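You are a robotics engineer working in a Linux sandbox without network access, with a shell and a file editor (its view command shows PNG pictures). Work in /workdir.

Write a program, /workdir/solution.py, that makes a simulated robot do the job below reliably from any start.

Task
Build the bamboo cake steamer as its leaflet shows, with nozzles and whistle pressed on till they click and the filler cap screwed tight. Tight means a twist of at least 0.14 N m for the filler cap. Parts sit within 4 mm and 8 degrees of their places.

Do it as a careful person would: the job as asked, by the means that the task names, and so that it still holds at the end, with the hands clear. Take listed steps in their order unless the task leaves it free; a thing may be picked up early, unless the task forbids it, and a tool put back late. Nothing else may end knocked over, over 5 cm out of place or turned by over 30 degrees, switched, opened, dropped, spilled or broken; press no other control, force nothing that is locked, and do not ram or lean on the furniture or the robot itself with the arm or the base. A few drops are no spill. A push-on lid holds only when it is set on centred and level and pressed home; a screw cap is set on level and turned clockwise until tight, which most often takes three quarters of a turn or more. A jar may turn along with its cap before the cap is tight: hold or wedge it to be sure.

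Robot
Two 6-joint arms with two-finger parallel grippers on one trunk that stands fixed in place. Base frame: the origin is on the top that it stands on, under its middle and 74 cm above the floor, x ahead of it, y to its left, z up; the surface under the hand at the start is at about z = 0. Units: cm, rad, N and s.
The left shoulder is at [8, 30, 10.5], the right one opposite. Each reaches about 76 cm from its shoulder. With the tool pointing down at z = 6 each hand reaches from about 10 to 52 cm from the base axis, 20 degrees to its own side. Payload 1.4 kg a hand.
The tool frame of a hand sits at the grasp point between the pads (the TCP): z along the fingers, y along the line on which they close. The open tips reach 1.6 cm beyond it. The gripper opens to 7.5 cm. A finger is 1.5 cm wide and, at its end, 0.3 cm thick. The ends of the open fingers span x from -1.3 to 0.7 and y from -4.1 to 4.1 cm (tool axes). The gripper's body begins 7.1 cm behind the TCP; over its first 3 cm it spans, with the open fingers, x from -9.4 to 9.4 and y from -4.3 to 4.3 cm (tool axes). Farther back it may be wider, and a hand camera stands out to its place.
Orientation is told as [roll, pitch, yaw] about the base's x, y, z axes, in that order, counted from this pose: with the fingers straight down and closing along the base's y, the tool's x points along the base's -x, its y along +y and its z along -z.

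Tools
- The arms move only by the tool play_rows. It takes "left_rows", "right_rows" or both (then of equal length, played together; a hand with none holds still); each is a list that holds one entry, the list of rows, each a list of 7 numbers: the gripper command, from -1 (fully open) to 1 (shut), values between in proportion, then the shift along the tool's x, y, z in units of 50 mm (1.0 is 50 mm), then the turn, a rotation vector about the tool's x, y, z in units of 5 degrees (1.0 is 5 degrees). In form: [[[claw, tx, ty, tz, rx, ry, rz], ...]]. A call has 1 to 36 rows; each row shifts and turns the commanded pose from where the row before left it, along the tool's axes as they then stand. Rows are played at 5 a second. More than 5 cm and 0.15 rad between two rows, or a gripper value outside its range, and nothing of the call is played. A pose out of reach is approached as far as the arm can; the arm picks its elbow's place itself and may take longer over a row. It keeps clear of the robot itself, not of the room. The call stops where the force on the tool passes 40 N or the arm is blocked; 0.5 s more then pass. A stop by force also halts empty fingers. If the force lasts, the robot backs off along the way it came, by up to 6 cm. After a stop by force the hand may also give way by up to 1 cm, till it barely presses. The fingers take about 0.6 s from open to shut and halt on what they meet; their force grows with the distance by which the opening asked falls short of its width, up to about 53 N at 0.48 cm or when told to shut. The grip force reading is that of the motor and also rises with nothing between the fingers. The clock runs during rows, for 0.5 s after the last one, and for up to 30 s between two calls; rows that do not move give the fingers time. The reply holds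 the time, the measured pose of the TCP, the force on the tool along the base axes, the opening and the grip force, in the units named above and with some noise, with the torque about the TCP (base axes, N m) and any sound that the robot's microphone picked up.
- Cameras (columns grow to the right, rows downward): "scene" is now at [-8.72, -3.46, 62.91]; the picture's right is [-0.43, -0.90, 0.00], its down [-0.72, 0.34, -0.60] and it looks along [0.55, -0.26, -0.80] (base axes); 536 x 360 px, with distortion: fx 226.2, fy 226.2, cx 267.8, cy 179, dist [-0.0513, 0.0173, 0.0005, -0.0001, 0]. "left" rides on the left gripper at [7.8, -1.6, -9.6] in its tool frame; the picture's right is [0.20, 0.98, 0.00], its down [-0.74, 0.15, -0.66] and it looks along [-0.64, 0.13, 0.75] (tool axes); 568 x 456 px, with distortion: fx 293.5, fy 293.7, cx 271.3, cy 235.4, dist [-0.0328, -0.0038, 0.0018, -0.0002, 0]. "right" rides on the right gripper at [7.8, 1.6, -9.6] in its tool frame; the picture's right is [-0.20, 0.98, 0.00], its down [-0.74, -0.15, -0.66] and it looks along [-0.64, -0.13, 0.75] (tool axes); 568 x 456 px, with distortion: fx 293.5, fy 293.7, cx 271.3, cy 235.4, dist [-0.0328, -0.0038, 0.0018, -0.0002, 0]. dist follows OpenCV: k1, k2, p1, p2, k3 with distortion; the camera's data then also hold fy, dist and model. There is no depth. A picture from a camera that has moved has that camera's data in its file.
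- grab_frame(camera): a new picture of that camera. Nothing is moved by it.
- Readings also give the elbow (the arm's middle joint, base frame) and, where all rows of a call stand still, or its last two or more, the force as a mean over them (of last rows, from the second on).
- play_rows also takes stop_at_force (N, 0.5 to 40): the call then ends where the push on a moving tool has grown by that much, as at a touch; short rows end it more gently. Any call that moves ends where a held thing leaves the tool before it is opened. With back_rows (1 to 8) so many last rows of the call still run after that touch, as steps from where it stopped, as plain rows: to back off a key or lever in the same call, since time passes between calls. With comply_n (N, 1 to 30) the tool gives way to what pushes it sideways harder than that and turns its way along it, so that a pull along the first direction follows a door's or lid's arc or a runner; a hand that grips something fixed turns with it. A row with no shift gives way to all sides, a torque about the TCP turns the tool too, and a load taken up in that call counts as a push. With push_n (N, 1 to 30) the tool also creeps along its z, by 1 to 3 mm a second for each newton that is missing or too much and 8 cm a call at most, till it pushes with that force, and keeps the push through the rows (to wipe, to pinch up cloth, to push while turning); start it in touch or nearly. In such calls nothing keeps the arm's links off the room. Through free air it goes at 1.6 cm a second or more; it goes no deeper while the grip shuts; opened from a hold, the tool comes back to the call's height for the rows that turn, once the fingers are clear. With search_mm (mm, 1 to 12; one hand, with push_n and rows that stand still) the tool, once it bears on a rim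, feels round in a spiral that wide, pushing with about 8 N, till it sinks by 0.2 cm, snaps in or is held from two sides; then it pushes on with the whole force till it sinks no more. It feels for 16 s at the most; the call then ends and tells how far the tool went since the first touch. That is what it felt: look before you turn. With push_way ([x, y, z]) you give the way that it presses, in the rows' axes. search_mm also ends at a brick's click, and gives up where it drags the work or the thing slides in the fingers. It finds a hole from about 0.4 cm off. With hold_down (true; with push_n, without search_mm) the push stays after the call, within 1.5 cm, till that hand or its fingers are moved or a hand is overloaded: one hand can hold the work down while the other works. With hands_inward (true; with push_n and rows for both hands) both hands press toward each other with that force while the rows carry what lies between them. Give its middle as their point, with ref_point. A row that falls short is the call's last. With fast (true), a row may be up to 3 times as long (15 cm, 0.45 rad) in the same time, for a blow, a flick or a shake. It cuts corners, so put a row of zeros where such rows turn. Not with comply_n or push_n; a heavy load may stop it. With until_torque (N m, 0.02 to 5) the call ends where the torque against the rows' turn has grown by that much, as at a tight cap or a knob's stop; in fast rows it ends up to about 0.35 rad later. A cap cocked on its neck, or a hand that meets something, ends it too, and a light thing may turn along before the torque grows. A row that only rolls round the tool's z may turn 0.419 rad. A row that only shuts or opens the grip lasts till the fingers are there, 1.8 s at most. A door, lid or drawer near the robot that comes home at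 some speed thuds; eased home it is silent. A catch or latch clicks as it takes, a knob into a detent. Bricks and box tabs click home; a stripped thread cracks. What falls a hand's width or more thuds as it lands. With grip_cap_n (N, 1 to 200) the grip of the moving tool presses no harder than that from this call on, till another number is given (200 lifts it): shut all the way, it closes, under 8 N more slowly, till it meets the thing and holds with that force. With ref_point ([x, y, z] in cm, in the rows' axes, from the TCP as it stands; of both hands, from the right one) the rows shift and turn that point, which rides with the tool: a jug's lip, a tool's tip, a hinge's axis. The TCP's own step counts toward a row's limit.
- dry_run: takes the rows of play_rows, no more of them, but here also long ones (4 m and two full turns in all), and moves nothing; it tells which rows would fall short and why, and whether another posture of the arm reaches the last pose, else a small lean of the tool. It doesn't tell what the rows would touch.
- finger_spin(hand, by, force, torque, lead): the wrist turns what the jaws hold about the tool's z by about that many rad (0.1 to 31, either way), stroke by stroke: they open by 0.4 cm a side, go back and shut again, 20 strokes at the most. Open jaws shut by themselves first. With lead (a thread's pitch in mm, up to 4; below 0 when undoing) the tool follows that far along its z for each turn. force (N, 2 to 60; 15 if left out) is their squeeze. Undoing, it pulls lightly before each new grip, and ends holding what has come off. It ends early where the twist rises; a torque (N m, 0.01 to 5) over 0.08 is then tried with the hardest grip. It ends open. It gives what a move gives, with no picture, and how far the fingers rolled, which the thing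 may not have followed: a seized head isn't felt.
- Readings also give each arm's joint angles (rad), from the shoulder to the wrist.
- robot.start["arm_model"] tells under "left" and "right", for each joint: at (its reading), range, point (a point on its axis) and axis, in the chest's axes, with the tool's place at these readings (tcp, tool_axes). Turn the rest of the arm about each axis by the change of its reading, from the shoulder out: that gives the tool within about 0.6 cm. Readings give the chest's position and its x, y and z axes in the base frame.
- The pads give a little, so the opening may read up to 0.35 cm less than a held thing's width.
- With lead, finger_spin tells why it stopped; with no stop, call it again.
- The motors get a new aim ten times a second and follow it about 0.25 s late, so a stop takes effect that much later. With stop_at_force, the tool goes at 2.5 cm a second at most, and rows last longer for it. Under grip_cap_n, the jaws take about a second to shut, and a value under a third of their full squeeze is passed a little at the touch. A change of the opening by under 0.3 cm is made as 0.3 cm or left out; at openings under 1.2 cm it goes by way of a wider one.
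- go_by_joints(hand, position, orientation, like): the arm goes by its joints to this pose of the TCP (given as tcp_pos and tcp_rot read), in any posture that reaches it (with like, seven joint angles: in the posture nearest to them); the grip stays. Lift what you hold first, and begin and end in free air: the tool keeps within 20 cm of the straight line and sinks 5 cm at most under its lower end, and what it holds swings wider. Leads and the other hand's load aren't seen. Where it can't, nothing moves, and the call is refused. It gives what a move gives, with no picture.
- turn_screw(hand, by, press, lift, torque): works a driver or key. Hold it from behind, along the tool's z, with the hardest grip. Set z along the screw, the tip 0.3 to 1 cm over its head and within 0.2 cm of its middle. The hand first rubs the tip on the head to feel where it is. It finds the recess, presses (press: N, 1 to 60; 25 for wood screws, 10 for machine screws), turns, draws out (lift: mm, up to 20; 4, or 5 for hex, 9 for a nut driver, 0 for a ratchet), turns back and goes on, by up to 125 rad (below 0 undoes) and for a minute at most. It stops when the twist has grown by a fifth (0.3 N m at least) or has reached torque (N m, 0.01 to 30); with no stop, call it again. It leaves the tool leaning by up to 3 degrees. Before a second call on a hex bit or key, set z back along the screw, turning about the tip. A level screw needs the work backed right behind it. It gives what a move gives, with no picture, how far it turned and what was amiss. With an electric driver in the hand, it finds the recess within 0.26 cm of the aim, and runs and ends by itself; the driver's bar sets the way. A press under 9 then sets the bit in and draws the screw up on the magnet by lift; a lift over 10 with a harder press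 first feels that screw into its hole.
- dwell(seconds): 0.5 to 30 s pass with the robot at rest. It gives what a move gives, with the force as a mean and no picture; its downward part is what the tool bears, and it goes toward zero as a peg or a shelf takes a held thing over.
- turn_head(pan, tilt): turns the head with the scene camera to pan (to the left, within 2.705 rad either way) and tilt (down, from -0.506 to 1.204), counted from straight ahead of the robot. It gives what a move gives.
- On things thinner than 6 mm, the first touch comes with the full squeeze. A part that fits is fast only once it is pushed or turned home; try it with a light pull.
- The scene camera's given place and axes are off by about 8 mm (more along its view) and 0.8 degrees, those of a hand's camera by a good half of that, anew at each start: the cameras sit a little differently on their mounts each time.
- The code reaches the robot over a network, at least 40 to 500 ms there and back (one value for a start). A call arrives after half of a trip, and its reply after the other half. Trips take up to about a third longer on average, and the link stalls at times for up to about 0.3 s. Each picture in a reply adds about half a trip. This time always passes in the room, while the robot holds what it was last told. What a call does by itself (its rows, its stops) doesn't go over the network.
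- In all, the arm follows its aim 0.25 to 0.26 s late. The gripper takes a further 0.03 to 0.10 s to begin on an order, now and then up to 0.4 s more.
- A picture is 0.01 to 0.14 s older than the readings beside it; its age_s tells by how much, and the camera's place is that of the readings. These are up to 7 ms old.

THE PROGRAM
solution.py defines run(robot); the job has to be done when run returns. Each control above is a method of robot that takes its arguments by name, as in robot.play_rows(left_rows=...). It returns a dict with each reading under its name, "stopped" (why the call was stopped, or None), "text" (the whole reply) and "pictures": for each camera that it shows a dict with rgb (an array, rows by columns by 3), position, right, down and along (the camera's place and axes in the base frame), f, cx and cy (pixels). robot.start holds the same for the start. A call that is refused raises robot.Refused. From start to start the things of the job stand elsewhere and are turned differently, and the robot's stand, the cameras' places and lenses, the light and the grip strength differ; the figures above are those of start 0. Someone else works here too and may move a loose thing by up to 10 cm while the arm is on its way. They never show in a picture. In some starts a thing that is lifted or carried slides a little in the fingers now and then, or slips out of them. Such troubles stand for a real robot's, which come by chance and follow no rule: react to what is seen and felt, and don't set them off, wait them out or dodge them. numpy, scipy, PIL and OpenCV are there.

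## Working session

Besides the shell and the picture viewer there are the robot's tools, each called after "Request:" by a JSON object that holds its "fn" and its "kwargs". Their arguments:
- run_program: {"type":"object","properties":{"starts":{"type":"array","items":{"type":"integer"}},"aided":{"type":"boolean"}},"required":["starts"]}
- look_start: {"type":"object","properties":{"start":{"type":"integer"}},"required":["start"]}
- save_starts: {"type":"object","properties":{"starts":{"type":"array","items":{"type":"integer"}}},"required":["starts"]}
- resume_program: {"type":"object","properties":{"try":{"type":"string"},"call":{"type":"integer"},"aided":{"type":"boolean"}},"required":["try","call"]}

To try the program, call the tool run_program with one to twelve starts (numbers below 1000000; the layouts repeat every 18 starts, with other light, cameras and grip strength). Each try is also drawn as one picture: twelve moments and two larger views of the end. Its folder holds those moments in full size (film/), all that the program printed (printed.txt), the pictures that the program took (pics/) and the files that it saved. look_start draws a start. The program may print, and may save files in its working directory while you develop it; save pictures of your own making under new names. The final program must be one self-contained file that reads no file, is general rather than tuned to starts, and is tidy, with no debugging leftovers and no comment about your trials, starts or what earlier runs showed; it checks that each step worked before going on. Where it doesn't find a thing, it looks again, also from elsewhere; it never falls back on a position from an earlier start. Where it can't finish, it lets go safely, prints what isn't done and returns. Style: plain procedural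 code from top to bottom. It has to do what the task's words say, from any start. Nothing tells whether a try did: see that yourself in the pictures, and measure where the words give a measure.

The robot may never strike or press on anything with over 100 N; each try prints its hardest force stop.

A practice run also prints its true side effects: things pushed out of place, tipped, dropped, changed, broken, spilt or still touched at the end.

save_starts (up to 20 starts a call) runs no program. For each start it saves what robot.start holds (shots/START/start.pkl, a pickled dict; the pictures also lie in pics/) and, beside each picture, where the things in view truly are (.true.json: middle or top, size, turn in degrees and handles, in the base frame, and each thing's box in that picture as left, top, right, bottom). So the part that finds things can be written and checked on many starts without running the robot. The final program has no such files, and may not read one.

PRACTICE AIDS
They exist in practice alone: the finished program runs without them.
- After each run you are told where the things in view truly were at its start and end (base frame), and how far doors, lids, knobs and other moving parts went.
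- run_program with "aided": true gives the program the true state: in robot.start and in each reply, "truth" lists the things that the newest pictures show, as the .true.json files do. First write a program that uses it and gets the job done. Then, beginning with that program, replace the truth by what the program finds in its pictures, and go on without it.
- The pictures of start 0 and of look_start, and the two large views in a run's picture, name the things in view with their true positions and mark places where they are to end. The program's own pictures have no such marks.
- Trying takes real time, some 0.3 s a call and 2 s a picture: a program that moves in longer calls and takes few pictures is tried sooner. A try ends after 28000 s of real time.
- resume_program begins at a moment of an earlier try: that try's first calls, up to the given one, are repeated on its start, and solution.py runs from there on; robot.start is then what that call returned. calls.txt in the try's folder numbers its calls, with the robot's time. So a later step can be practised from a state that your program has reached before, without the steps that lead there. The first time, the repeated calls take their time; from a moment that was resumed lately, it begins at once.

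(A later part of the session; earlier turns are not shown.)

```bash
cd /workdir && cat src/a_*.py src/b_*.py src/c_*.py
```

```text
"""Builds the bamboo cake steamer in the order of its leaflet.

Lengths are in cm, angles in rad, forces in N. A pose is a 4 x 4 matrix.
"""
import itertools
from types import SimpleNamespace as Record

import cv2
import numpy as np
from scipy.optimize import linear_sum_assignment
from scipy.spatial import ConvexHull
from scipy.spatial.transform import Rotation


# ---------------------------------------------------------------- poses

DEG = np.pi / 180
UP = np.array([0.0, 0.0, 1.0])


def turn(vector):
    vector = np.array(vector, float)
    return Rotation.from_rotvec(vector.reshape(-1, 3)).as_matrix().reshape(vector.shape + (3,))


def turn_vector(axes):
    return Rotation.from_matrix(axes).as_rotvec()


def pose_of(position=(0, 0, 0), axes=np.eye(3)):
    position, axes = np.asarray(position, float), np.asarray(axes, float)
    pose = np.zeros(np.broadcast_shapes(position.shape[:-1], axes.shape[:-2]) + (4, 4))
    pose[..., :3, :3], pose[..., :3, 3], pose[..., 3, 3] = axes, position, 1
    return pose


def upright(position, yaw=0.0):
    return pose_of(position, turn(np.multiply.outer(yaw, UP)))


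def inverse(pose):
    return np.linalg.inv(pose)


def apply(pose, points):
    return np.atleast_2d(points) @ np.swapaxes(pose[..., :3, :3], -1, -2) + pose[..., None, :3, 3]


def nudged(pose, step):
    """The pose shifted by step[:3] and turned about its own origin by step[3:]."""
    return pose_of(pose[:3, 3] + step[:3], turn(step[3:]) @ pose[:3, :3])


def step_between(start, end):
    return np.r_[end[:3, 3] - start[:3, 3], turn_vector(end[:3, :3] @ start[:3, :3].T)]


def raised(pose, height):
    return pose_of(UP * height) @ pose


def yaw_of(pose):
    return np.arctan2(-pose[..., 0, 1], pose[..., 1, 1])


def lean_of(pose):
    return np.arccos(np.clip(pose[2, 2], -1, 1))


def wrapped(angle):
    return (angle + np.pi) % (2 * np.pi) - np.pi


def length(vectors):
    return np.linalg.norm(vectors, axis=-1)


def unit(vectors):
    return vectors / (length(vectors)[..., None] + 1e-12)


def lever(offset):
    """Turns a small step of a body into the step of a point that lies at this offset."""
    matrix = np.eye(6)
    matrix[:3, 3:] = np.cross(np.eye(3), offset).T
    return matrix


# ---------------------------------------------------------------- the arms
# Joint angles count from the posture with the upper arm upright and the fingers down.

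HANDS = ("left", "right")
ARM_FOOT = {"left": np.array([6.0, 30.0, 0.0]), "right": np.array([6.0, -30.0, 0.0])}
FINGERS_DOWN = np.diag([-1.0, 1.0, -1.0])
JOINT_AXES = np.array([[0, 0, 1], [0, 1, 0], [0, 1, 0], [0, 1, 0], [1, 0, 0], [0, 0, 1]], float)
LINKS = np.array([[2, 0, 10.5], [0, 0, 26.4], [24.5, 0, 6], [0, 0, -7.4], [0, 0, 0], [-4.4, 0, -16.625]])
JOINT_LOW = np.array([-2.58, -1.535, -1.535, -3.1, -1.535, -2.059])
JOINT_HIGH = np.array([2.58, 2.059, 1.483, -0.035, 1.535, 2.059])
LINK_WEIGHTS = np.array([0.0, 12.0, 9.0, 4.0, 3.5, 6.0])


def tool_axes(yaw, tilt):
    """Fingers that close level, leaning by tilt from straight down toward the heading yaw."""
    return turn(np.multiply.outer(yaw, UP)) @ turn(np.multiply.outer(tilt, [0, -1, 0])) @ FINGERS_DOWN


def arm_chain(joints):
    """Tool pose, joint positions (and the TCP) and joint axes, all from the arm's foot."""
    axes, position = np.eye(3), np.zeros(joints.shape[:-1] + (3,))
    points, directions = [position], []
    for i in range(6):
        axes = axes @ turn(np.multiply.outer(joints[..., i], JOINT_AXES[i]))
        position = position + axes @ LINKS[i]
        points.append(position)
        directions.append(axes @ JOINT_AXES[i])
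    return pose_of(position, axes @ FINGERS_DOWN), np.stack(points, -2), np.stack(directions, -2)


def arm_joints(pose):
    """Joint angles for a tool pose given from the arm's foot, and how much reach is left."""
    axes = pose[..., :3, :3] @ FINGERS_DOWN
    wrist = pose[..., :3, 3] - axes @ LINKS[5]
    swing = np.arctan2(wrist[..., 1], wrist[..., 0])
    local = turn(np.multiply.outer(-swing, UP)) @ axes
    pitch = np.arctan2(local[..., 0, 2], local[..., 2, 2])
    sway = -np.arcsin(np.clip(local[..., 1, 2], -1, 1))
    roll = np.arctan2(local[..., 1, 0], local[..., 1, 1])
    out = length(wrist[..., :2]) - LINKS[3, 2] * np.sin(pitch) - LINKS[0, 0]
    high = wrist[..., 2] - LINKS[3, 2] * np.cos(pitch) - LINKS[0, 2]
    span, upper, fore = np.hypot(out, high), length(LINKS[1]), length(LINKS[2])
    bend = np.arccos(np.clip((span**2 - upper**2 - fore**2) / (2 * upper * fore), -1, 1))
    shoulder = np.arctan2(out, high) - np.arctan2(fore * np.sin(bend), upper + fore * np.cos(bend))
    elbow = bend - np.arctan2(LINKS[2, 0], LINKS[2, 2])
    return np.stack([swing, shoulder, elbow, pitch - shoulder - elbow, sway, roll], -1), upper + fore - span


def arm_jacobian(joints):
    _, points, directions = arm_chain(joints)
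    return np.vstack([np.cross(directions, points[6] - points[:6]).T, directions.T])


def gravity_torques(joints):
    """What the arm's own weight asks of each joint, in N m."""
    _, points, directions = arm_chain(joints)
    middles = (points[:-1] + points[1:]) / 2
    moments = [LINK_WEIGHTS[i:] @ np.cross(middles[i:] - points[i], -UP) for i in range(6)]
    return np.sum(directions * moments, axis=1) / 100


# ---------------------------------------------------------------- shapes
# A shape is made of turned pieces, convex blocks and straight edges. Its origin is at its foot.


def turned(profile, at=(0, 0, 0), marks=()):
    """A piece turned from a profile of (radius, height); marks are more rings to be seen on it."""
    profile = np.array(profile, float)
    rings = np.array([ring for ring in [*profile, *marks] if ring[0] > 0])
    return Record(profile=profile, at=np.array(at, float), rings=rings,
                  radius=profile[:, 0].max(), height=profile[:, 1].max())


def block(corners):
    """A convex piece, as the planes that bound it."""
    return np.unique(ConvexHull(corners).equations.round(4), axis=0)


def box(*spans):
    return block(list(itertools.product(*spans)))


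def straight_edges(segments, spacing):
    """Points along the segments, each followed by its direction."""
    rows = [np.zeros((0, 6))]
    for start, end in np.array(segments, float):
        count = int(length(end - start) / spacing) + 2
        points = start + (end - start) * np.linspace(0.1, 0.9, count)[:, None]
        rows.append(np.c_[points, np.tile(unit(end - start), (count, 1))])
    return np.vstack(rows)


def rectangle(x, y, z):
    corners = [(x, y, z), (-x, y, z), (-x, -y, z), (x, -y, z)]
    return list(zip(corners, corners[1:] + corners[:1]))


def shape(pieces=(), blocks=(), segments=(), spacing=0.6):
    edges = straight_edges(segments, spacing)
    return Record(pieces=pieces, blocks=blocks, edges=edges,
                  radius=max([piece.radius for piece in pieces] + list(length(edges[:, :2]))),
                  height=max([piece.height + piece.at[2] for piece in pieces] + list(edges[:, 2])))


def fingers_shape(opening):
    """Both fingers and the gripper's body, in the tool's frame."""
    tip, knuckle, root = (0.67, 0.24, 1.48), (0.74, 0.67, -1.29), (0.64, 2.31, -4.91)
    toe, heel, spine = (0.6, 0, 1.62), (-0.69, -0.06, 1.33), (-6.62, 0.28, -5.5)
    blade = [tip, knuckle, toe, heel, (0.74, 0, -1.29), (-3, 0, -1.29)]
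    wedge = [knuckle, root, spine, (0.74, 0, -1.29), (-3, 0, -1.29), (0.7, 0, -7), (0.7, 2.5, -7), (-7, 2.5, -7)]
    lines = [(tip, knuckle), (knuckle, root), ((0.67, 0.05, 1.5), (0.67, 0.2, 1.5))]
    if opening > 5:
        lines += [(toe, heel), (heel, spine)]
    blocks, segments = [box((-9.4, 1.0), (-4.3, 4.3), (-12, -6.3))], []
    for side in (-1, 1):
        blocks += [block((np.array(piece) + (0, opening / 2, 0)) * (1, side, 1)) for piece in (blade, wedge)]
        segments += list((np.array(lines) + (0, opening / 2, 0)) * (1, side, 1))
    return shape(blocks=blocks, segments=segments, spacing=0.3)


BOILER_SIZE = (12.5, 7.5, 8.0)
DECK_SIZE = (12.7, 7.7, 1.02)
DECK_SEAT = 7.2
TRAY_FLOOR = 0.4
KNOB_AT = (0.0, 1.2, DECK_SIZE[2])
NECK_AT = (-8.52, 4.0, DECK_SIZE[2])
HOLDER_AT = (5.02, 4.81, DECK_SIZE[2])
WHISTLE_AT = (10.02, 4.2, DECK_SIZE[2])
STUBS_AT = [(x, -3.61, DECK_SIZE[2]) for x in (-9.92, -3.31, 3.31, 9.92)]
HANDLE_EDGES = [((13.9, -3, 5.95), (13.9, 3, 5.95)), ((12.52, -3, 6.55), (12.52, 3, 6.55)),
                ((12.7, -2.95, 6.3), (13.7, -2.95, 6.3)), ((12.7, 2.95, 6.3), (13.7, 2.95, 6.3))]

SHAPES = {
    "boiler": shape(
        blocks=[box((-12.4, 12.4), (-7.4, 7.4), (0, 7.98))],
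        segments=rectangle(12.42, 7.42, 8.0) + HANDLE_EDGES + list(np.array(HANDLE_EDGES) * (-1, 1, 1))),
    "deck": shape(
        pieces=[turned([(0, 0), (0.41, 0), (0.41, 1.09), (0, 1.09)], at, [(0.18, 1.09)]) for at in STUBS_AT] + [
            turned([(0, 0), (0.33, 0), (0.33, 0.92), (0, 0.92)], WHISTLE_AT),
            turned([(0, 0), (1.29, 0), (1.29, 1.08), (0, 1.08)], NECK_AT, [(1.03, 1.08)]),
            turned([(0.66, 0), (1.01, 0), (1.01, 2.85), (0.66, 2.85)], HOLDER_AT),
            turned([(0, 0), (0.75, 0), (0.75, 1.4), (1.35, 1.4), (1.35, 3.03), (0, 3.2)], KNOB_AT)],
        blocks=[box((-12.7, 12.7), (-7.7, 7.7), (0.8, 1.0))],
        segments=rectangle(*DECK_SIZE)),
    "cap": shape([turned([(0, 0), (1.75, 0), (1.75, 1.3), (1.94, 1.3), (1.94, 2.29), (0, 2.31)])]),
    "whistle": shape([turned([(0, 0), (1.06, 0), (1.06, 1.15), (0.69, 1.15), (0.69, 3.7), (1.03, 3.7),
                              (1.03, 4.85), (0, 5.24)], marks=[(0.18, 5.24)])]),
    "nozzle": shape([turned([(0, 0), (1.17, 0), (1.17, 1.1), (0.79, 1.1), (0.79, 2.96), (0.61, 3.2), (0, 3.2)],
                            marks=[(0.22, 3.2)])]),
    "rod": shape([turned([(0, 0), (0.58, 0), (0.58, 7.02), (1.33, 7.02), (1.33, 8.03), (0, 8.2)])]),
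    "cup": shape([turned([(0, 0), (1.36, 0), (1.36, 1.78), (2.37, 1.78), (2.37, 3.11), (2.21, 3.11),
                          (2.21, 1.9), (0, 1.9)])]),
    "tube": shape([turned([(1.42, 0), (1.94, 0), (1.94, 6.19), (1.42, 6.19)])]),
    "stopper": shape([turned([(0, 0), (1.1, 0), (1.1, 1.05), (2.1, 1.07), (0.74, 1.59), (0.74, 2.88), (0, 3.1)])]),
}
ARM_BASE = Record(pieces=[turned([(0, 0), (5, 0), (5, 15), (0, 15)])], blocks=[box((-4.5, 4.5), (-11, 11), (0, 1))])
HEAD_POLE = shape([turned([(0, 0), (5.5, 0), (5.5, 5), (0, 5)]), turned([(0, 0), (3.5, 0), (3.5, 60), (0, 60)])])
ROBOT_FEET = [(HEAD_POLE, np.eye(4))] + [(ARM_BASE, pose_of(foot)) for foot in ARM_FOOT.values()]


def outline(form, eye):
    """Where a shape may show edges to an eye: points, each followed by the edge's direction."""
    rows = [form.edges]
    for piece in form.pieces:
        for radius, height in piece.rings:
            angle = np.linspace(0, 2 * np.pi, int(10 + 14 * radius), endpoint=False)
            cos, sin, zero = np.cos(angle), np.sin(angle), 0 * angle
            rows.append(np.c_[piece.at + np.c_[radius * cos, radius * sin, zero + height], -sin, cos, zero])
        way = eye - piece.at
        for (radius, low), (other, high) in zip(piece.profile, piece.profile[1:]):
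            if radius == other and high - low > 0.4:
                heights = low + (high - low) * np.linspace(0.12, 0.88, 3 + int(2 * (high - low)))
                for side in (-1, 1):
                    angle = np.arctan2(way[1], way[0]) + side * np.arccos(min(1, radius / (length(way[:2]) + 1e-6)))
                    foot = piece.at + (radius + 0.005) * np.array([np.cos(angle), np.sin(angle), 0])
                    rows.append(np.c_[foot + np.outer(heights, UP), np.tile(UP, (len(heights), 1))])
    return np.vstack(rows)


def behind_piece(piece, points, rays):
    """Which of the rays from these points run into a turned piece."""
    start = piece.profile
    widen, rise = (np.roll(start, -1, 0) - start).T
    rise = np.where(abs(rise) < 0.002, 0.002, rise)
    radius = start[:, 0] + widen / rise * (points[:, 2:] - start[:, 1])
    growth = widen / rise * rays[:, 2:]
    a = np.sum(rays[:, :2] ** 2, 1)[:, None] - growth**2 + 1e-12
    b = np.sum(points[:, :2] * rays[:, :2], 1)[:, None] - radius * growth
    square = b * b - a * (np.sum(points[:, :2] ** 2, 1)[:, None] - radius**2)
    hit = np.zeros(len(points), bool)
    for sign in (-1, 1):
        far = (sign * np.sqrt(np.maximum(square, 0)) - b) / a
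        share = (points[:, 2:] + far * rays[:, 2:] - start[:, 1]) / rise
        hit |= np.any((square > 0) & (far > 0.04) & (share >= 0) & (share <= 1), axis=1)
    return hit


def behind_block(planes, points, rays):
    gap, rate = points @ planes[:, :3].T + planes[:, 3], rays @ planes[:, :3].T + 1e-9
    enter = np.where(rate < 0, -gap / rate, 0.04).max(1)
    leave = np.where(rate > 0, -gap / rate, np.inf).min(1)
    return leave > enter


def hidden_by(form, pose, points, eye):
    """Which points a shape at this pose hides from the eye."""
    points, eye = apply(inverse(pose), points), apply(inverse(pose), eye)
    rays = unit(eye - points)
    hit = np.zeros(len(points), bool)
    for planes in form.blocks:
        hit |= behind_block(planes, points, rays) & behind_block(planes, eye + 0 * points, -rays)
    for piece in form.pieces:
        middle = piece.at + UP * piece.height / 2
        near = length(np.cross(middle - points, rays)) < np.hypot(piece.radius, piece.height / 2)
        near &= np.sum((middle - eye) * rays, 1) < 0
        if near.any():
            hit[near] |= behind_piece(piece, points[near] - piece.at, rays[near])
    return hit


def gap_to(form, pose, points):
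    """How far each point is from a shape at this pose."""
    points = apply(inverse(pose), points)
    gaps = [np.max(points @ planes[:, :3].T + planes[:, 3], axis=-1) for planes in form.blocks]
    for piece in form.pieces:
        local = points - piece.at
        gaps.append(np.maximum(length(local[..., :2]) - piece.radius,
                               abs(local[..., 2] - piece.height / 2) - piece.height / 2))
    return np.min(gaps, axis=0)


# ---------------------------------------------------------------- where everything is
# One Kalman filter holds the poses of the parts together with the errors of the arms and of
# the cameras' mounts. Each is a body: a pose in the frame of its parent (None is the bench).

PLAY = np.array([0.06] * 3 + [0.17 * DEG] * 3)
JOINT_ERRORS = [0.03] * 6 + [0.004, 0.004, 0.02, 0.02]


def doubt(across, height, lean, yaw):
    return np.array([across, across, height, lean * DEG, lean * DEG, yaw * DEG])


def add_body(job, kind, parent, pose, spread):
    first = len(job.covariance)
    body = Record(kind=kind, parent=parent, pose=pose, slot=slice(first, first + len(spread)),
                  slope=np.eye(6), errors=None, seat=None, lost=kind in SHAPES, seen=None, misses=0, troubles=0,
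                  origin=None, hunted=False)
    job.covariance = np.pad(job.covariance, (0, len(spread)))
    job.bodies.append(body)
    add_doubt(job, body, spread)
    return body


def add_doubt(job, body, spread):
    """Makes a body's pose less sure, by a spread along and about its own axes."""
    root = np.kron(np.eye(2), body.pose[:3, :3]) * spread if len(spread) == 6 else np.diag(spread)
    job.covariance[body.slot, body.slot] += root @ root.T


def locate(job, body):
    """A body's pose on the bench, and how that pose follows the filter's state."""
    if body is None:
        return np.eye(4), np.zeros((6, len(job.covariance)))
    base, slope = locate(job, body.parent)
    pose = base @ body.pose
    slope = lever(pose[:3, 3] - base[:3, 3]) @ slope
    slope[:, body.slot] += np.kron(np.eye(2), base[:3, :3]) @ body.slope
    return pose, slope


def where(body):
    return np.eye(4) if body is None else where(body.parent) @ body.pose


def put(job, body, parent, pose, spread):
    """Forgets all about a body and takes it to be at this pose on the bench, riding on parent."""
    body.parent, body.pose = parent, inverse(where(parent)) @ pose
    body.lost, body.misses = False, 0
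    job.covariance[body.slot, :] = job.covariance[:, body.slot] = 0
    add_doubt(job, body, spread)


def lose(job, part):
    """Gives a part's place up as unknown."""
    put(job, part, None, where(part), np.zeros(6))
    part.lost = True
    job.vacated[part.kind].append(part.pose[:3, 3].copy())


def rides_on(body, base):
    return body is not None and (body is base or rides_on(body.parent, base))


def known(body):
    return body is None or not body.lost and known(body.parent)


def known_parts(job, but=None):
    return [part for part in job.parts if known(part) and part is not but]


def correct(job, slope, offset, noise):
    """Takes in a measured offset from the predicted pose."""
    shared = job.covariance @ slope.T
    gain = shared @ np.linalg.inv(slope @ shared + noise)
    job.covariance -= gain @ shared.T
    job.covariance = (job.covariance + job.covariance.T) / 2
    change = gain @ offset
    for body in job.bodies:
        if body.errors is None:
            body.pose = nudged(body.pose, change[body.slot])
        else:
            body.errors = body.errors + change[body.slot]
    for arm in job.arms.values():
        set_wrist(arm)


def snapshot(job):
    return job.covariance.copy(), [(body.pose, body.slope, body.errors) for body in job.bodies]


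def go_back_to(job, state):
    job.covariance = state[0].copy()
    for body, entry in zip(job.bodies, state[1]):
        body.pose, body.slope, body.errors = entry


def error_basis(joints):
    """How the joints' offsets and their sag under the arm's weight add to the angles read."""
    return np.hstack([np.eye(6), np.diag(gravity_torques(joints))[:, 1:5]])


def set_wrist(arm):
    basis = error_basis(arm.joints)
    joints = arm.joints + basis @ arm.wrist.errors
    arm.wrist.pose, arm.wrist.slope = arm_chain(joints)[0], arm_jacobian(joints) @ basis


def take_reading(job, arm, reading):
    """Moves an arm to a new reading; its play is forgotten the more, the farther it went."""
    joints = arm_joints(pose_of(-ARM_FOOT[arm.hand]) @ reading)[0]
    kept = np.exp(-length(joints - arm.joints) / 0.5)
    arm.reading, arm.joints = reading, joints
    arm.tool.pose = nudged(np.eye(4), kept * step_between(np.eye(4), arm.tool.pose))
    job.covariance[arm.tool.slot, :] *= kept
    job.covariance[:, arm.tool.slot] *= kept
    add_doubt(job, arm.tool, PLAY * np.sqrt(1 - kept**2))
    set_wrist(arm)


def reading_for(arm, pose):
    """What the arm reads when its tool truly is at this pose."""
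    joints = arm_joints(inverse(arm.foot.pose) @ pose @ inverse(arm.tool.pose))[0]
    joints = joints - error_basis(joints) @ arm.wrist.errors
    return pose_of(ARM_FOOT[arm.hand]) @ arm_chain(joints)[0]


def tool_reading(reply, hand):
    axes = Rotation.from_euler("xyz", reply[hand + "_tcp_rot"]).as_matrix() @ FINGERS_DOWN
    return pose_of(reply[hand + "_tcp_pos"], axes)


def camera_reading(picture):
    axes = np.transpose([picture["right"], picture["down"], picture["along"]])
    return pose_of(picture["position"], Rotation.from_matrix(axes).as_matrix())


def new_job(robot):
    start = robot.start
    job = Record(robot=robot, covariance=np.zeros((0, 0)), bodies=[], arms={}, parts=[], cameras={}, overviews=[],
                 busy=None, oriented=False, clicked=False, tight=False, vacated={kind: [] for kind in SHAPES},
                 casts={name: np.zeros(2) for name in (*HANDS, "scene")}, chance=np.random.default_rng(0))
    for hand in HANDS:
        reading = tool_reading(start, hand)
        arm = job.arms[hand] = Record(hand=hand, command=reading, joints=np.zeros(6), claw=-1.0, held=None,
                                      opening=start[hand + "_opening"], force=np.zeros(3))
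        arm.foot = add_body(job, "foot", None, pose_of(ARM_FOOT[hand]), doubt(0.8, 0.7, 0.8, 0.01))
        arm.wrist = add_body(job, "wrist", arm.foot, np.eye(4), JOINT_ERRORS)
        arm.wrist.errors = np.zeros(len(JOINT_ERRORS))
        arm.tool = add_body(job, "tool", arm.wrist, np.eye(4), PLAY)
        arm.mount = inverse(reading) @ camera_reading(start["pictures"][hand])
        job.cameras[hand] = add_body(job, "camera", arm.tool, arm.mount, doubt(0.45, 0.45, 0.5, 0.5))
        take_reading(job, arm, reading)
    job.head = add_body(job, "head", None, camera_reading(start["pictures"]["scene"]), np.zeros(6))
    job.cameras["scene"] = add_body(job, "camera", job.head, np.eye(4), doubt(0.6, 1.0, 0.7, 0.7))
    for kind in ["boiler", "deck", "cap", "rod", "whistle"] + 4 * ["tube", "stopper", "nozzle", "cup"]:
        job.parts.append(add_body(job, kind, None, np.eye(4), np.zeros(6)))
    job.boiler, job.deck, job.cap = job.parts[:3]
    return job
```

```bash
cd /workdir && cat src/d_*.py src/e_*.py
```

```text
# ---------------------------------------------------------------- fitting shapes to pictures

# Colours as log(red / green) and log(blue / green), and by how much each of the two may be off.
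TINTS = {
    "bench": (-0.2, -0.1, 0.08, 0.08), "cream": (0.03, -0.12, 0.07, 0.07), "blue": (-0.46, 0.46, 0.3, 0.27),
    "finger": (-0.06, -0.03, 0.06, 0.06),
    "boiler": (-0.02, 0.035, 0.1, 0.08), "deck": (0.48, -0.47, 0.17, 0.2), "cap": (1.05, -0.13, 0.4, 0.2),
    "whistle": (-0.01, -0.01, 0.09, 0.07), "nozzle": (0.24, -1.0, 0.2, 0.45), "rod": (0.28, -0.35, 0.11, 0.13),
    "cup": (-0.02, 0.035, 0.1, 0.07), "tube": (0.12, -0.46, 0.11, 0.18), "stopper": (-0.6, -0.63, 0.3, 0.28),
}


def tints(image):
    light = np.log(image + 4)
    return light[..., ::2] - light[..., 1:2]


def true_tints(image, cast):
    """Each pixel's colour, freed of the camera's cast, and of what is left of it by the green of the bench."""
    tint = tints(image) - np.float32(cast)
    for _ in range(2):
        cast = (tint[::4, ::4] - np.float32(TINTS["bench"][:2])).reshape(-1, 2)
        green = length(cast) < 0.1
        if green.mean() > 0.04:
            tint -= np.median(cast[green], 0)
    return tint


def learn_cast(job, view, points, name):
    """Learns a camera's colour cast from points of which the most have the named colour."""
    found = tints(sample(cv2.GaussianBlur(view.image, (0, 0), 2), project(view, points)[None])[0])
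    found = found[in_picture(view, project(view, points))]
    alike = length(found[:, None] - found) < 0.05
    job.casts[view.name] = found[alike[alike.sum(1).argmax()]].mean(0) - TINTS[name][:2]


def stain(view, *names):
    """A picture that is 1 where the view has one of the named colours."""
    return np.any([length((view.tint - TINTS[name][:2]) / TINTS[name][2:]) < 1 for name in names], 0).astype(np.float32)


def make_view(job, name, picture):
    """A picture with its lens, and the direction of the edge at each pixel (as a doubled angle)."""
    if name in HANDS:
        arm = job.arms[name]
        take_reading(job, arm, camera_reading(picture) @ inverse(arm.mount))
    else:
        job.head.pose = camera_reading(picture)
    image = cv2.GaussianBlur(np.asarray(picture["rgb"], np.float32), (0, 0), 0.6)
    even = cv2.GaussianBlur(20 * np.sqrt(image + 8), (0, 0), 1.1 if name in HANDS else 0.5)
    across, down = cv2.Sobel(even, -1, 1, 0) / 8, cv2.Sobel(even, -1, 0, 1) / 8
    xx, yy, xy = np.sum(across**2, 2), np.sum(down**2, 2), np.sum(across * down, 2)
    lens = np.array([[picture["f"], 0, picture["cx"]], [0, picture.get("fy", picture["f"]), picture["cy"]], [0, 0, 1]])
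    return Record(name=name, camera=job.cameras[name], head=job.head.pose, image=image, lens=lens,
                  distortion=np.array(picture.get("dist", np.zeros(5)), float), tint=true_tints(image, job.casts[name]),
                  grain=np.dstack([xx - yy, 2 * xy]) / (xx + yy + 8)[..., None])


def project(view, points):
    camera = where(view.camera)
    local = (points - camera[:3, 3]) @ camera[:3, :3]
    x, y = np.moveaxis(np.clip(local[..., :2] / np.maximum(local[..., 2:], 0.01), -2, 2), -1, 0)
    k1, k2, p1, p2, k3 = view.distortion
    square = np.minimum(x * x + y * y, 2.5)
    scale = 1 + square * (k1 + square * (k2 + square * k3))
    bent = np.stack([x * scale + 2 * p1 * x * y + p2 * (square + 2 * x * x),
                     y * scale + 2 * p2 * x * y + p1 * (square + 2 * y * y)], -1)
    return bent * np.diag(view.lens)[:2] + view.lens[:2, 2]


def on_level(view, pixels, height):
    """The points at this height that the pixels show."""
    camera = where(view.camera)
    flat = cv2.undistortPoints(pixels[:, None].astype(float), view.lens, view.distortion)[:, 0]
    rays = np.c_[flat, np.ones(len(flat))] @ camera[:3, :3].T
    return camera[:3, 3] + rays * (height - camera[2, 3]) / np.minimum(rays[:, 2:], -1e-3)


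def in_picture(view, pixels):
    return np.all((pixels > 3) & (pixels < np.array(view.image.shape[1::-1]) - 4), axis=-1)


def sample(image, pixels):
    """An image's values at a table (rows by columns by 2) of pixels."""
    return np.concatenate([cv2.remap(image, chunk.astype(np.float32), None, cv2.INTER_LINEAR)
                           for chunk in np.array_split(pixels, len(pixels) // 8000 + 1)])


def edge_pixels(view, pose, edges):
    """The pixels of a shape's edges and the edges' normals there."""
    pixels = project(view, apply(pose, edges[:, :3]))
    along = unit(project(view, apply(pose, edges[:, :3] + 0.02 * edges[:, 3:])) - pixels)
    return pixels, along[..., ::-1] * (-1, 1)


def agreement(grain, pixels, normals):
    """From -1 to 1: how well the picture's edges at these pixels run as the normals ask."""
    found = sample(grain, pixels)
    x, y = normals[..., 0], normals[..., 1]
    return found[..., 0] * (x * x - y * y) + found[..., 1] * 2 * x * y


def nearest_edges(view, pixels, normals, reach):
    """How far along each normal the nearest clear edge lies, and a weight for it."""
    steps = np.arange(-reach - 1, reach + 1.01, 0.5)
    line = pixels[:, None] + normals[:, None] * steps[:, None]
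    colours = sum(sample(view.image, line + side * normals[:, None, ::-1] * (1, -1)) for side in (-1, 0, 1)) / 3
    change, steps = length(colours[:, 2:] - colours[:, :-2]), steps[2:-2]
    before, here, after = change[:, :-2], change[:, 1:-1], change[:, 2:]
    merit = np.where((here >= before) & (here > after), np.minimum(here, 14) * np.exp(-(steps / reach) ** 2), 0)
    best = np.arange(len(pixels)), merit.argmax(1)
    peak = 0.25 * (before - after)[best] / np.minimum((before - 2 * here + after)[best], -1e-6)
    offsets = steps[best[1]] + np.clip(peak, -0.25, 0.25)
    weights = np.clip(agreement(view.grain, (pixels + normals * offsets[:, None])[None], normals)[0], 0, 1) ** 2
    return offsets, weights * (merit[best] > 0)


def pixel_flow(view, pose, edges):
    """How each edge point's pixel moves with a small step of the pose (points by 2 by 6)."""
    pixels = project(view, apply(pose, edges[:, :3]))
    moved = [project(view, apply(nudged(pose, 1e-4 * step), edges[:, :3])) for step in np.eye(6)]
    return (np.stack(moved, -1) - pixels[..., None]) / 1e-4


def coarse_fit(view, pose, edges, covariance):
    """The step, of all that the covariance allows, with which the edges match the picture best."""
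    edges = edges[::len(edges) // 120 + 1]
    pixels, normals = edge_pixels(view, pose, edges)
    root = np.linalg.cholesky(covariance)
    flow = pixel_flow(view, pose, edges) @ root
    squares, ways = np.linalg.eigh(np.einsum("nij,nik->jk", flow, flow) / len(edges))
    sizes, pitch = np.sqrt(np.maximum(squares, 1e-9)), 1.5
    while np.prod(2 * (3.3 * sizes // pitch) + 1) > 15000:
        pitch *= 1.1
    lines = [np.arange(-(3.3 * size // pitch), 3.3 * size // pitch + 1) * pitch / size for size in sizes]
    trials = np.stack(np.meshgrid(*lines), -1).reshape(-1, 6) @ ways.T
    trials = trials[length(trials) < 3.8]
    grain = view.grain if pitch < 2.5 else cv2.GaussianBlur(view.grain, (0, 0), pitch / 2)
    moved = pixels + (trials @ flow.reshape(-1, 6).T).reshape(len(trials), -1, 2)
    merit = agreement(grain, moved, normals).mean(1) * (1 - 0.015 * np.sum(trials**2, 1))
    return root @ trials[merit.argmax()], pitch


def fine_fit(view, pose, edges, covariance, step, reach):
    """Refines a step by the nearest edges. Gives the step, and what the picture alone says of it."""
    for reach in (reach, 0.7 * reach, 2.5, 2, 2):
        trial = nudged(pose, step)
        pixels, normals = edge_pixels(view, trial, edges)
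        offsets, weights = nearest_edges(view, pixels, normals, max(reach, 2))
        slope = np.einsum("ni,nij->nj", normals, pixel_flow(view, trial, edges))
        wanted = offsets + slope @ step
        for _ in range(3):
            trust = weights / (1 + ((wanted - slope @ step) / (0.4 * reach)) ** 2)
            knowledge, pull = slope.T @ (slope * trust[:, None]), slope.T @ (wanted * trust)
            step = np.linalg.solve(knowledge + np.linalg.inv(covariance), pull)
    noise = np.linalg.inv(knowledge + np.diag([0.01] * 3 + [1.0] * 3))
    return step, noise @ pull, noise


def arm_rods(arm):
    """Rough rods round an arm, as (start, end, radius)."""
    points = apply(arm.foot.pose, arm_chain(arm.joints + arm.wrist.errors[:6])[1])
    hand = apply(where(arm.tool), np.array([[-4.4, 0, -7], [0, 0, 0], [8, 0, -10]]))
    return [(points[0], points[1], 5.5), (points[1], points[2], 5), (points[2], points[3], 6.5),
            (points[3], hand[0], 6.5), (hand[0], hand[1], 2 + arm.opening / 2), (points[4], hand[2], 2.5)]


def behind_arms(job, points, eye):
    hit = np.zeros(points.shape[:-1], bool)
    rays = unit(eye - points)
    for arm in job.arms.values():
        for start, end, radius in arm_rods(arm):
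            for ball in np.linspace(start, end, int(length(end - start) / 3) + 2):
                along = np.sum((ball - points) * rays, -1)
                hit |= (along > 0) & (np.sum((ball - points) ** 2, -1) - along**2 < radius**2)
    return hit


def unhidden(job, view, points, but=None):
    """Which points are in the picture with no part of the job or of the robot before them."""
    eye = where(view.camera)[:3, 3]
    clear = in_picture(view, project(view, points))
    screens = [(SHAPES[part.kind], where(part)) for part in known_parts(job, but)]
    if view.name in HANDS:
        arm = job.arms[view.name]
        screens.append((fingers_shape(arm.opening), where(arm.tool)))
    else:
        clear &= ~behind_arms(job, points, eye)
    for form, pose in screens:
        if clear.any():
            clear[clear] = ~hidden_by(form, pose, points[clear], eye)
    return clear


def facing_edges(view, form, pose):
    eye = apply(inverse(pose), where(view.camera)[:3, 3])[0]
    edges = outline(form, eye)
    return edges[~hidden_by(form, np.eye(4), edges[:, :3], eye)]


def visible_edges(job, view, part, pose):
    """The edges that a part at this pose shows in the view, and their share of its outline."""
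    edges = facing_edges(view, SHAPES[part.kind], pose)
    clear = unhidden(job, view, apply(pose, edges[:, :3]), but=part)
    return edges[clear], clear.mean()


def seen_from(job, view, body):
    """A body's pose, and how that pose as seen by the view's camera follows the filter's state."""
    (pose, slope), (camera, camera_slope) = locate(job, body), locate(job, view.camera)
    return pose, slope - lever(pose[:3, 3] - camera[:3, 3]) @ camera_slope


def model_noise(view, pose, middle, size):
    """The error that is left in a fit however many edge points it has."""
    way = apply(pose, middle)[0] - where(view.camera)[:3, 3]
    pixel = length(way) / view.lens[0, 0]
    blur = 0.012 + 0.25 * pixel
    noise = np.diag([blur**2] * 3 + [(1.5 * blur / size) ** 2] * 3)
    noise[:3, :3] += np.outer(way, way) * (0.7 * blur / size) ** 2
    to_origin = lever(-pose[:3, :3] @ middle)
    return to_origin @ noise @ to_origin.T


def match(view, pose, edges):
    pixels, normals = edge_pixels(view, pose, edges)
    return agreement(view.grain, pixels[None], normals).mean()


def measure(job, view, part, allowed=None, bold=False):
    """Fits a part near where it is thought to be. None where too little of it can be seen or,
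    unless bold, where it might be mistaken for its neighbour."""
    form = SHAPES[part.kind]
    pose, slope = seen_from(job, view, part)
    edges, share = visible_edges(job, view, part, pose)
    if len(edges) < 35 or share < (0.1 if part is job.deck else 0.3):
        return None
    expected = slope @ job.covariance @ slope.T
    if allowed is None:
        if np.sqrt(np.trace(expected[:2, :2])) > max(form.radius / 2, 1.5) and not bold:
            return None
        allowed = expected + np.diag(doubt(0.1, 0.1, 1.5 / form.radius, 1.5 / form.radius) ** 2)
    step, pitch = coarse_fit(view, pose, edges, allowed)
    edges, share = visible_edges(job, view, part, nudged(pose, step))
    if len(edges) < 30:
        return None
    step, offset, noise = fine_fit(view, pose, edges, allowed, step, 2 * pitch)
    noise = noise + model_noise(view, pose, UP * form.height / 2, min(form.radius, 7))
    return Record(slope=slope, offset=offset, noise=noise, share=share, pose=nudged(pose, step),
                  score=match(view, nudged(pose, step), edges),
                  surprise=offset @ np.linalg.solve(expected + noise, offset))


def measure_fingers(job, view):
    """Finds how a hand's camera sits on its mount from the fingers in its picture."""
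    arm = job.arms[view.name]
    pose, slope = seen_from(job, view, arm.tool)
    edges = fingers_shape(arm.opening).edges
    allowed = slope @ job.covariance @ slope.T + np.diag(doubt(0.05, 0.05, 0.3, 0.3) ** 2)
    step, pitch = coarse_fit(view, pose, edges, allowed)
    step, offset, noise = fine_fit(view, pose, edges, allowed, step, 2 * pitch)
    found = match(view, nudged(pose, step), edges) > 0.7
    if found:
        correct(job, slope, offset, noise + np.diag(doubt(0.05, 0.05, 0.8, 0.8) ** 2))
    return found


# ---------------------------------------------------------------- finding the parts

FLOOR_CORNER = np.array([-15, -100])
FLOOR_CELLS = np.stack(np.meshgrid(np.arange(-15.0, 70), np.arange(-100.0, 100), [0.0], indexing="ij"), -1)[:, :, 0]
LARGE = ("boiler", "deck")
GOOD_MATCH = {"boiler": 0.65, "deck": 0.48, "cap": 0.5, "whistle": 0.34, "nozzle": 0.4, "rod": 0.4, "cup": 0.47,
              "tube": 0.56, "stopper": 0.45}

# Where a part shows its colour: how far from its axis, and at which two heights.
PATCHES = {"boiler": (4.5, 8, 8), "deck": (4.5, 1, 1), "cap": (0.9, 1, 2), "whistle": (0.3, 1, 4.4),
           "nozzle": (0.35, 0.8, 2.2), "rod": (0.5, 7.3, 7.8), "cup": (1, 2.6, 3), "tube": (0.8, 3.2, 4.2),
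           "stopper": (0.9, 1.4, 2)}


def patch_points(kind):
    width, low, high = PATCHES[kind]
    return np.array(list(itertools.product((-width, 0, width), (-width, 0, width), (low, high))), float)


def largest_area(cells):
    """The rectangle round the largest area of a map, which the things that stand on it may have split."""
    labels = cv2.connectedComponents(cv2.dilate(cells.astype(np.uint8), np.ones((7, 7))))[1]
    area = np.zeros(cells.shape, np.uint8)
    if cells.any():
        points = np.argwhere(cells & (labels == np.bincount(labels[cells]).argmax()))[:, ::-1]
        cv2.fillConvexPoly(area, cv2.boxPoints(cv2.minAreaRect(np.float32(points))).round().astype(np.int32), 1)
    return area > 0


def first_to_last(marks):
    return np.maximum.accumulate(marks) & np.maximum.accumulate(marks[::-1])[::-1]


def map_floor(job):
    """Maps the bare bench, the trays and the bench's right end from the head camera's pictures."""
    seen = {names: np.zeros(FLOOR_CELLS.shape[:2], np.uint8) for names in (("bench",), ("cream",), ("blue", "deck"))}
    for view in job.overviews:
        job.head.pose = view.head
        for names, cells in seen.items():
            cells |= sample(stain(view, *names), project(view, FLOOR_CELLS)) > 0.5
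    bare, cream, blue = [cv2.morphologyEx(cells, cv2.MORPH_OPEN, np.ones((3, 3))) > 0 for cells in seen.values()]
    bench = np.outer(first_to_last(bare.sum(1) > 15), first_to_last(bare.sum(0) > 15))
    cream, blue = largest_area(cream & bench), largest_area(blue & bench)
    inner = cv2.erode(bench.astype(np.uint8), np.ones((7, 5))) > 0
    job.floor = Record(bench=inner | cream | blue, trays=cream | blue, bare=bare & ~cream & ~blue,
                       tray_of={"deck": blue, "stopper": cream},
                       right=np.min(FLOOR_CELLS[bench][:, 1], initial=-40),
                       back=np.max(FLOOR_CELLS[cream][:, 0], initial=44) + 5)


def on_map(cells, points):
    index = np.clip((points[..., :2] - FLOOR_CORNER).round(), 0, np.array(cells.shape) - 1).astype(int)
    return cells[index[..., 0], index[..., 1]]


def circle(radius, count=12, height=0.0):
    angle = np.linspace(0, 2 * np.pi, count, endpoint=False)
    return np.c_[radius * np.cos(angle), radius * np.sin(angle), 0 * angle + height]


def standing_things(job, but=()):
    """The shapes and poses of what stands on the bench; a lost part counts where it was last."""
    parts = [part for part in job.parts if not any(part is other for other in but)]
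    return ROBOT_FEET + [(SHAPES[part.kind], where(part)) for part in parts]


def room_at(job, spots, but=()):
    return np.min([gap_to(*thing, spots + UP) for thing in standing_things(job, but)], 0)


def likely_spots(job, view, part):
    """Free places on the bench or a tray at which the view has a part's colour."""
    kind, eye = part.kind, where(view.camera)[:3, 3]
    colour, floor, patch = stain(view, kind), stain(view, "bench", "cream", "blue"), patch_points(kind)
    stride = (2 if view.name in HANDS else 1) * (4 if kind in LARGE else 1)
    pixels = np.vstack([np.argwhere(colour[::stride, ::stride])[:, ::-1] * stride, (0, 0)])
    spots = on_level(view, pixels, PATCHES[kind][2] + TRAY_FLOOR / 2)
    spots = spots[np.unique(spots[:, :2] // (1.2 if kind in LARGE else 0.15), return_index=True, axis=0)[1]]
    spots[:, 2] = TRAY_FLOOR * on_map(job.floor.trays, spots)
    ring = circle(SHAPES[kind].radius + 1.5)
    tests = [lambda: length(spots - eye) < (45 if view.name in HANDS else 130),
             lambda: abs(spots[:, 0] - 30) < 22 if kind in LARGE else on_map(job.floor.bench, spots),
             lambda: sample(colour, project(view, spots[:, None] + patch)).mean(1) > 0.6,
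             lambda: (sample(floor, project(view, spots[:, None] + ring)).mean(1) > 0.25)
             | hidden_by(SHAPES["boiler"], where(job.boiler), spots + UP, eye),
             lambda: room_at(job, spots, [other for other in job.parts if not known(other)]) > 0.8,
             lambda: unhidden(job, view, spots + UP * PATCHES[kind][2])]
    if view.name == "scene" and kind not in LARGE:
        for place in job.vacated[kind]:
            spots = spots[length(spots - place) > 2]
    for test in tests:
        if len(spots):
            spots = spots[test()]
    return spots


def likely_poses(job, view, part):
    """Poses at which the view has the colour and the outline of a part, the best first."""
    form, spots = SHAPES[part.kind], likely_spots(job, view, part)
    grain = cv2.GaussianBlur(view.grain, (0, 0), 2) if part.kind in LARGE else view.grain
    tiles = spots[:, :2] // (2 * form.radius + 1) @ (1, 1000)
    found = []
    for tile in np.unique(tiles):
        group = spots[tiles == tile]
        for yaw in np.arange(0, {"boiler": 180, "deck": 360}.get(part.kind, 1), 7.5) * DEG:
            middle = upright(group.mean(0), yaw)
            edges = facing_edges(view, form, middle) if part.kind in LARGE else visible_edges(job, view, part, middle)[0]
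            if len(edges) > 20:
                scores = agreement(grain, *edge_pixels(view, upright(group, yaw), edges[::len(edges) // 90 + 1])).mean(1)
                found.append((scores.max(), upright(group[scores.argmax()], yaw)))
    return [pose for score, pose in sorted(found, key=lambda entry: -entry[0])[:6] if score > 0.12]


def search(job, view, part):
    """Looks all over a view for a part whose place is not known."""
    form, fits = SHAPES[part.kind], []
    spread = doubt(0.8, 0.1, 0.1, 4) if part.kind in LARGE else doubt(0.2, 0.03, 0.1, 0.1)
    for pose in likely_poses(job, view, part):
        put(job, part, None, pose, doubt(4, 0.03, 0.1, 10))
        fit = measure(job, view, part, np.diag(spread**2))
        if fit and fit.share > 0.3:
            fits.append((fit.score - 0.3 * max(0.6 - fit.share, 0), fit, pose))
    score, fit, pose = max(fits, key=lambda entry: entry[0], default=(0, None, None))
    part.lost = score < GOOD_MATCH[part.kind] + 0.08 * (view.name in HANDS)
    part.score = score  # DEV
    part.seen = not part.lost
    if part.seen:
        put(job, part, None, pose, doubt(4, 0.03, 0.1, 10))
        correct(job, fit.slope, fit.offset, fit.noise)
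    return part.seen


def steamer_shape(job):
    """The deck together with the small parts that ride on it."""
    pieces = [turned(piece.profile, apply(inverse(where(job.deck)) @ where(part), piece.at)[0])
              for part in job.parts if rides_on(part, job.deck) for piece in SHAPES[part.kind].pieces]
    return shape(pieces, SHAPES["deck"].blocks, rectangle(*DECK_SIZE), spacing=0.15)


def search_steamer(job, view):
    """Looks for the steamer, as far as it is built, round the place where it stood."""
    form, pose = steamer_shape(job), where(job.deck)
    for pitch, blur in ((0.7, 2), (0.1, 0.3)):
        grain = cv2.GaussianBlur(view.grain, (0, 0), blur)
        edges = facing_edges(view, form, pose)
        edges = edges[::len(edges) // 200 + 1]
        spots = pose[:3, 3] + pitch * np.array(list(itertools.product(range(-18, 19), range(-18, 19), [0])))
        poses = upright(spots, yaw_of(pose) + 5 * DEG * pitch * np.arange(-8, 9)[:, None])
        scores = np.array([agreement(grain, *edge_pixels(view, row, edges)).mean(1) for row in poses])
        pose = poses[np.unravel_index(scores.argmax(), scores.shape)]
    job.deck.score = scores.max()  # DEV
    if scores.max() > 0.45:
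        put(job, job.deck, None, pose, doubt(0.6, 0.03, 0.1, 2))
        job.deck.seen = follow(job, view, job.deck)


def search_all(job, view):
    if job.deck.seat and job.deck.lost:
        if view.name == "scene":
            search_steamer(job, view)
        return
    for kind in ("deck", "boiler", "tube", "stopper", "cap", "nozzle", "rod", "cup", "whistle"):
        for part in job.parts:
            if part.kind == kind and part.lost and not search(job, view, part):
                break


def follow(job, view, part):
    """Brings a part's pose up to date from a view. True if it is there, None if the view cannot tell."""
    fit = measure(job, view, part)
    if fit is None:
        return None
    enough = GOOD_MATCH[part.kind] - 0.03
    if view.name in HANDS and (fit.score < enough or fit.surprise > 30):
        before = job.covariance.copy()
        add_doubt(job, part, drift(part))
        again = measure(job, view, part)
        if again and again.score > max(enough, fit.score - 0.02) and again.share > 0.45:
            fit = again
        else:
            job.covariance = before
    if fit.score > enough and fit.surprise < 45:
        correct(job, fit.slope, fit.offset, fit.noise)
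        part.misses = 0
        return True
    return False if fit.share > 0.6 and fit.score < enough else None


def drift(part):
    """How far a part may have slid or been nudged since it was last seen."""
    size = max(SHAPES[part.kind].radius, 3)
    if part.parent is None:
        return doubt(0.6, 0.03, 0.3, 3)
    return doubt(0.3, 0.5, 20 / size, 3)


def recognise(job, view, parts):
    """Takes in a view from an arm whose errors are not known yet. Each part is tried as the first to be fitted;
    the one is kept after which the most of the others are where they should be."""
    parts = [part for part in parts if visible_edges(job, view, part, where(part))[1] > 0.4]
    start = snapshot(job)
    trials = [(0, start)]
    for first in parts[:8]:
        go_back_to(job, start)
        fit = measure(job, view, first, bold=True)
        if fit and fit.score > GOOD_MATCH[first.kind] and fit.surprise < 18:
            correct(job, fit.slope, fit.offset, fit.noise)
            state = snapshot(job)
            others = sorted(parts, key=lambda part: length((where(part) - where(first))[:3, 3]))[1:7]
            found = [follow(job, view, part) for part in others]
            trials.append((found.count(True) - found.count(False) + (first is job.deck) - fit.surprise / 20, state))
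    go_back_to(job, max(trials, key=lambda trial: trial[0])[1])
    job.trials = [round(trial[0], 1) for trial in trials]  # DEV
    return max(trial[0] for trial in trials) > 0


def look(job, name, wanted=None):
    """Takes a picture, follows the parts in it and searches it for the lost ones.
    The wanted part counts as lost unless the picture shows it or something that rides on it."""
    view = make_view(job, name, job.robot.grab_frame(camera=name)["pictures"][name])
    eye = where(view.camera)[:3, 3]
    for part in job.parts:
        part.seen, part.distance = None, length(where(part)[:3, 3] - eye)
    near = sorted([part for part in known_parts(job) if part.distance < 42 or name == "scene"],
                  key=lambda part: part.distance / SHAPES[part.kind].radius)
    if name in HANDS and not job.oriented and not recognise(job, view, near):
        near = []
    for part in near:
        if known(part):
            part.seen = follow(job, view, part)
            if part.seen is False:
                part.misses += 2 if part.kind in LARGE and name == "scene" else part.distance < 25
            if part.misses > 1 and part.parent is None:
                lose(job, part)
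    if wanted and not any(part.seen for part in job.parts if rides_on(part, wanted)):
        lose(job, wanted)
    if name == "scene":
        job.overviews = job.overviews[:3] + [view]
        map_floor(job)
    search_all(job, view)
    return view
```

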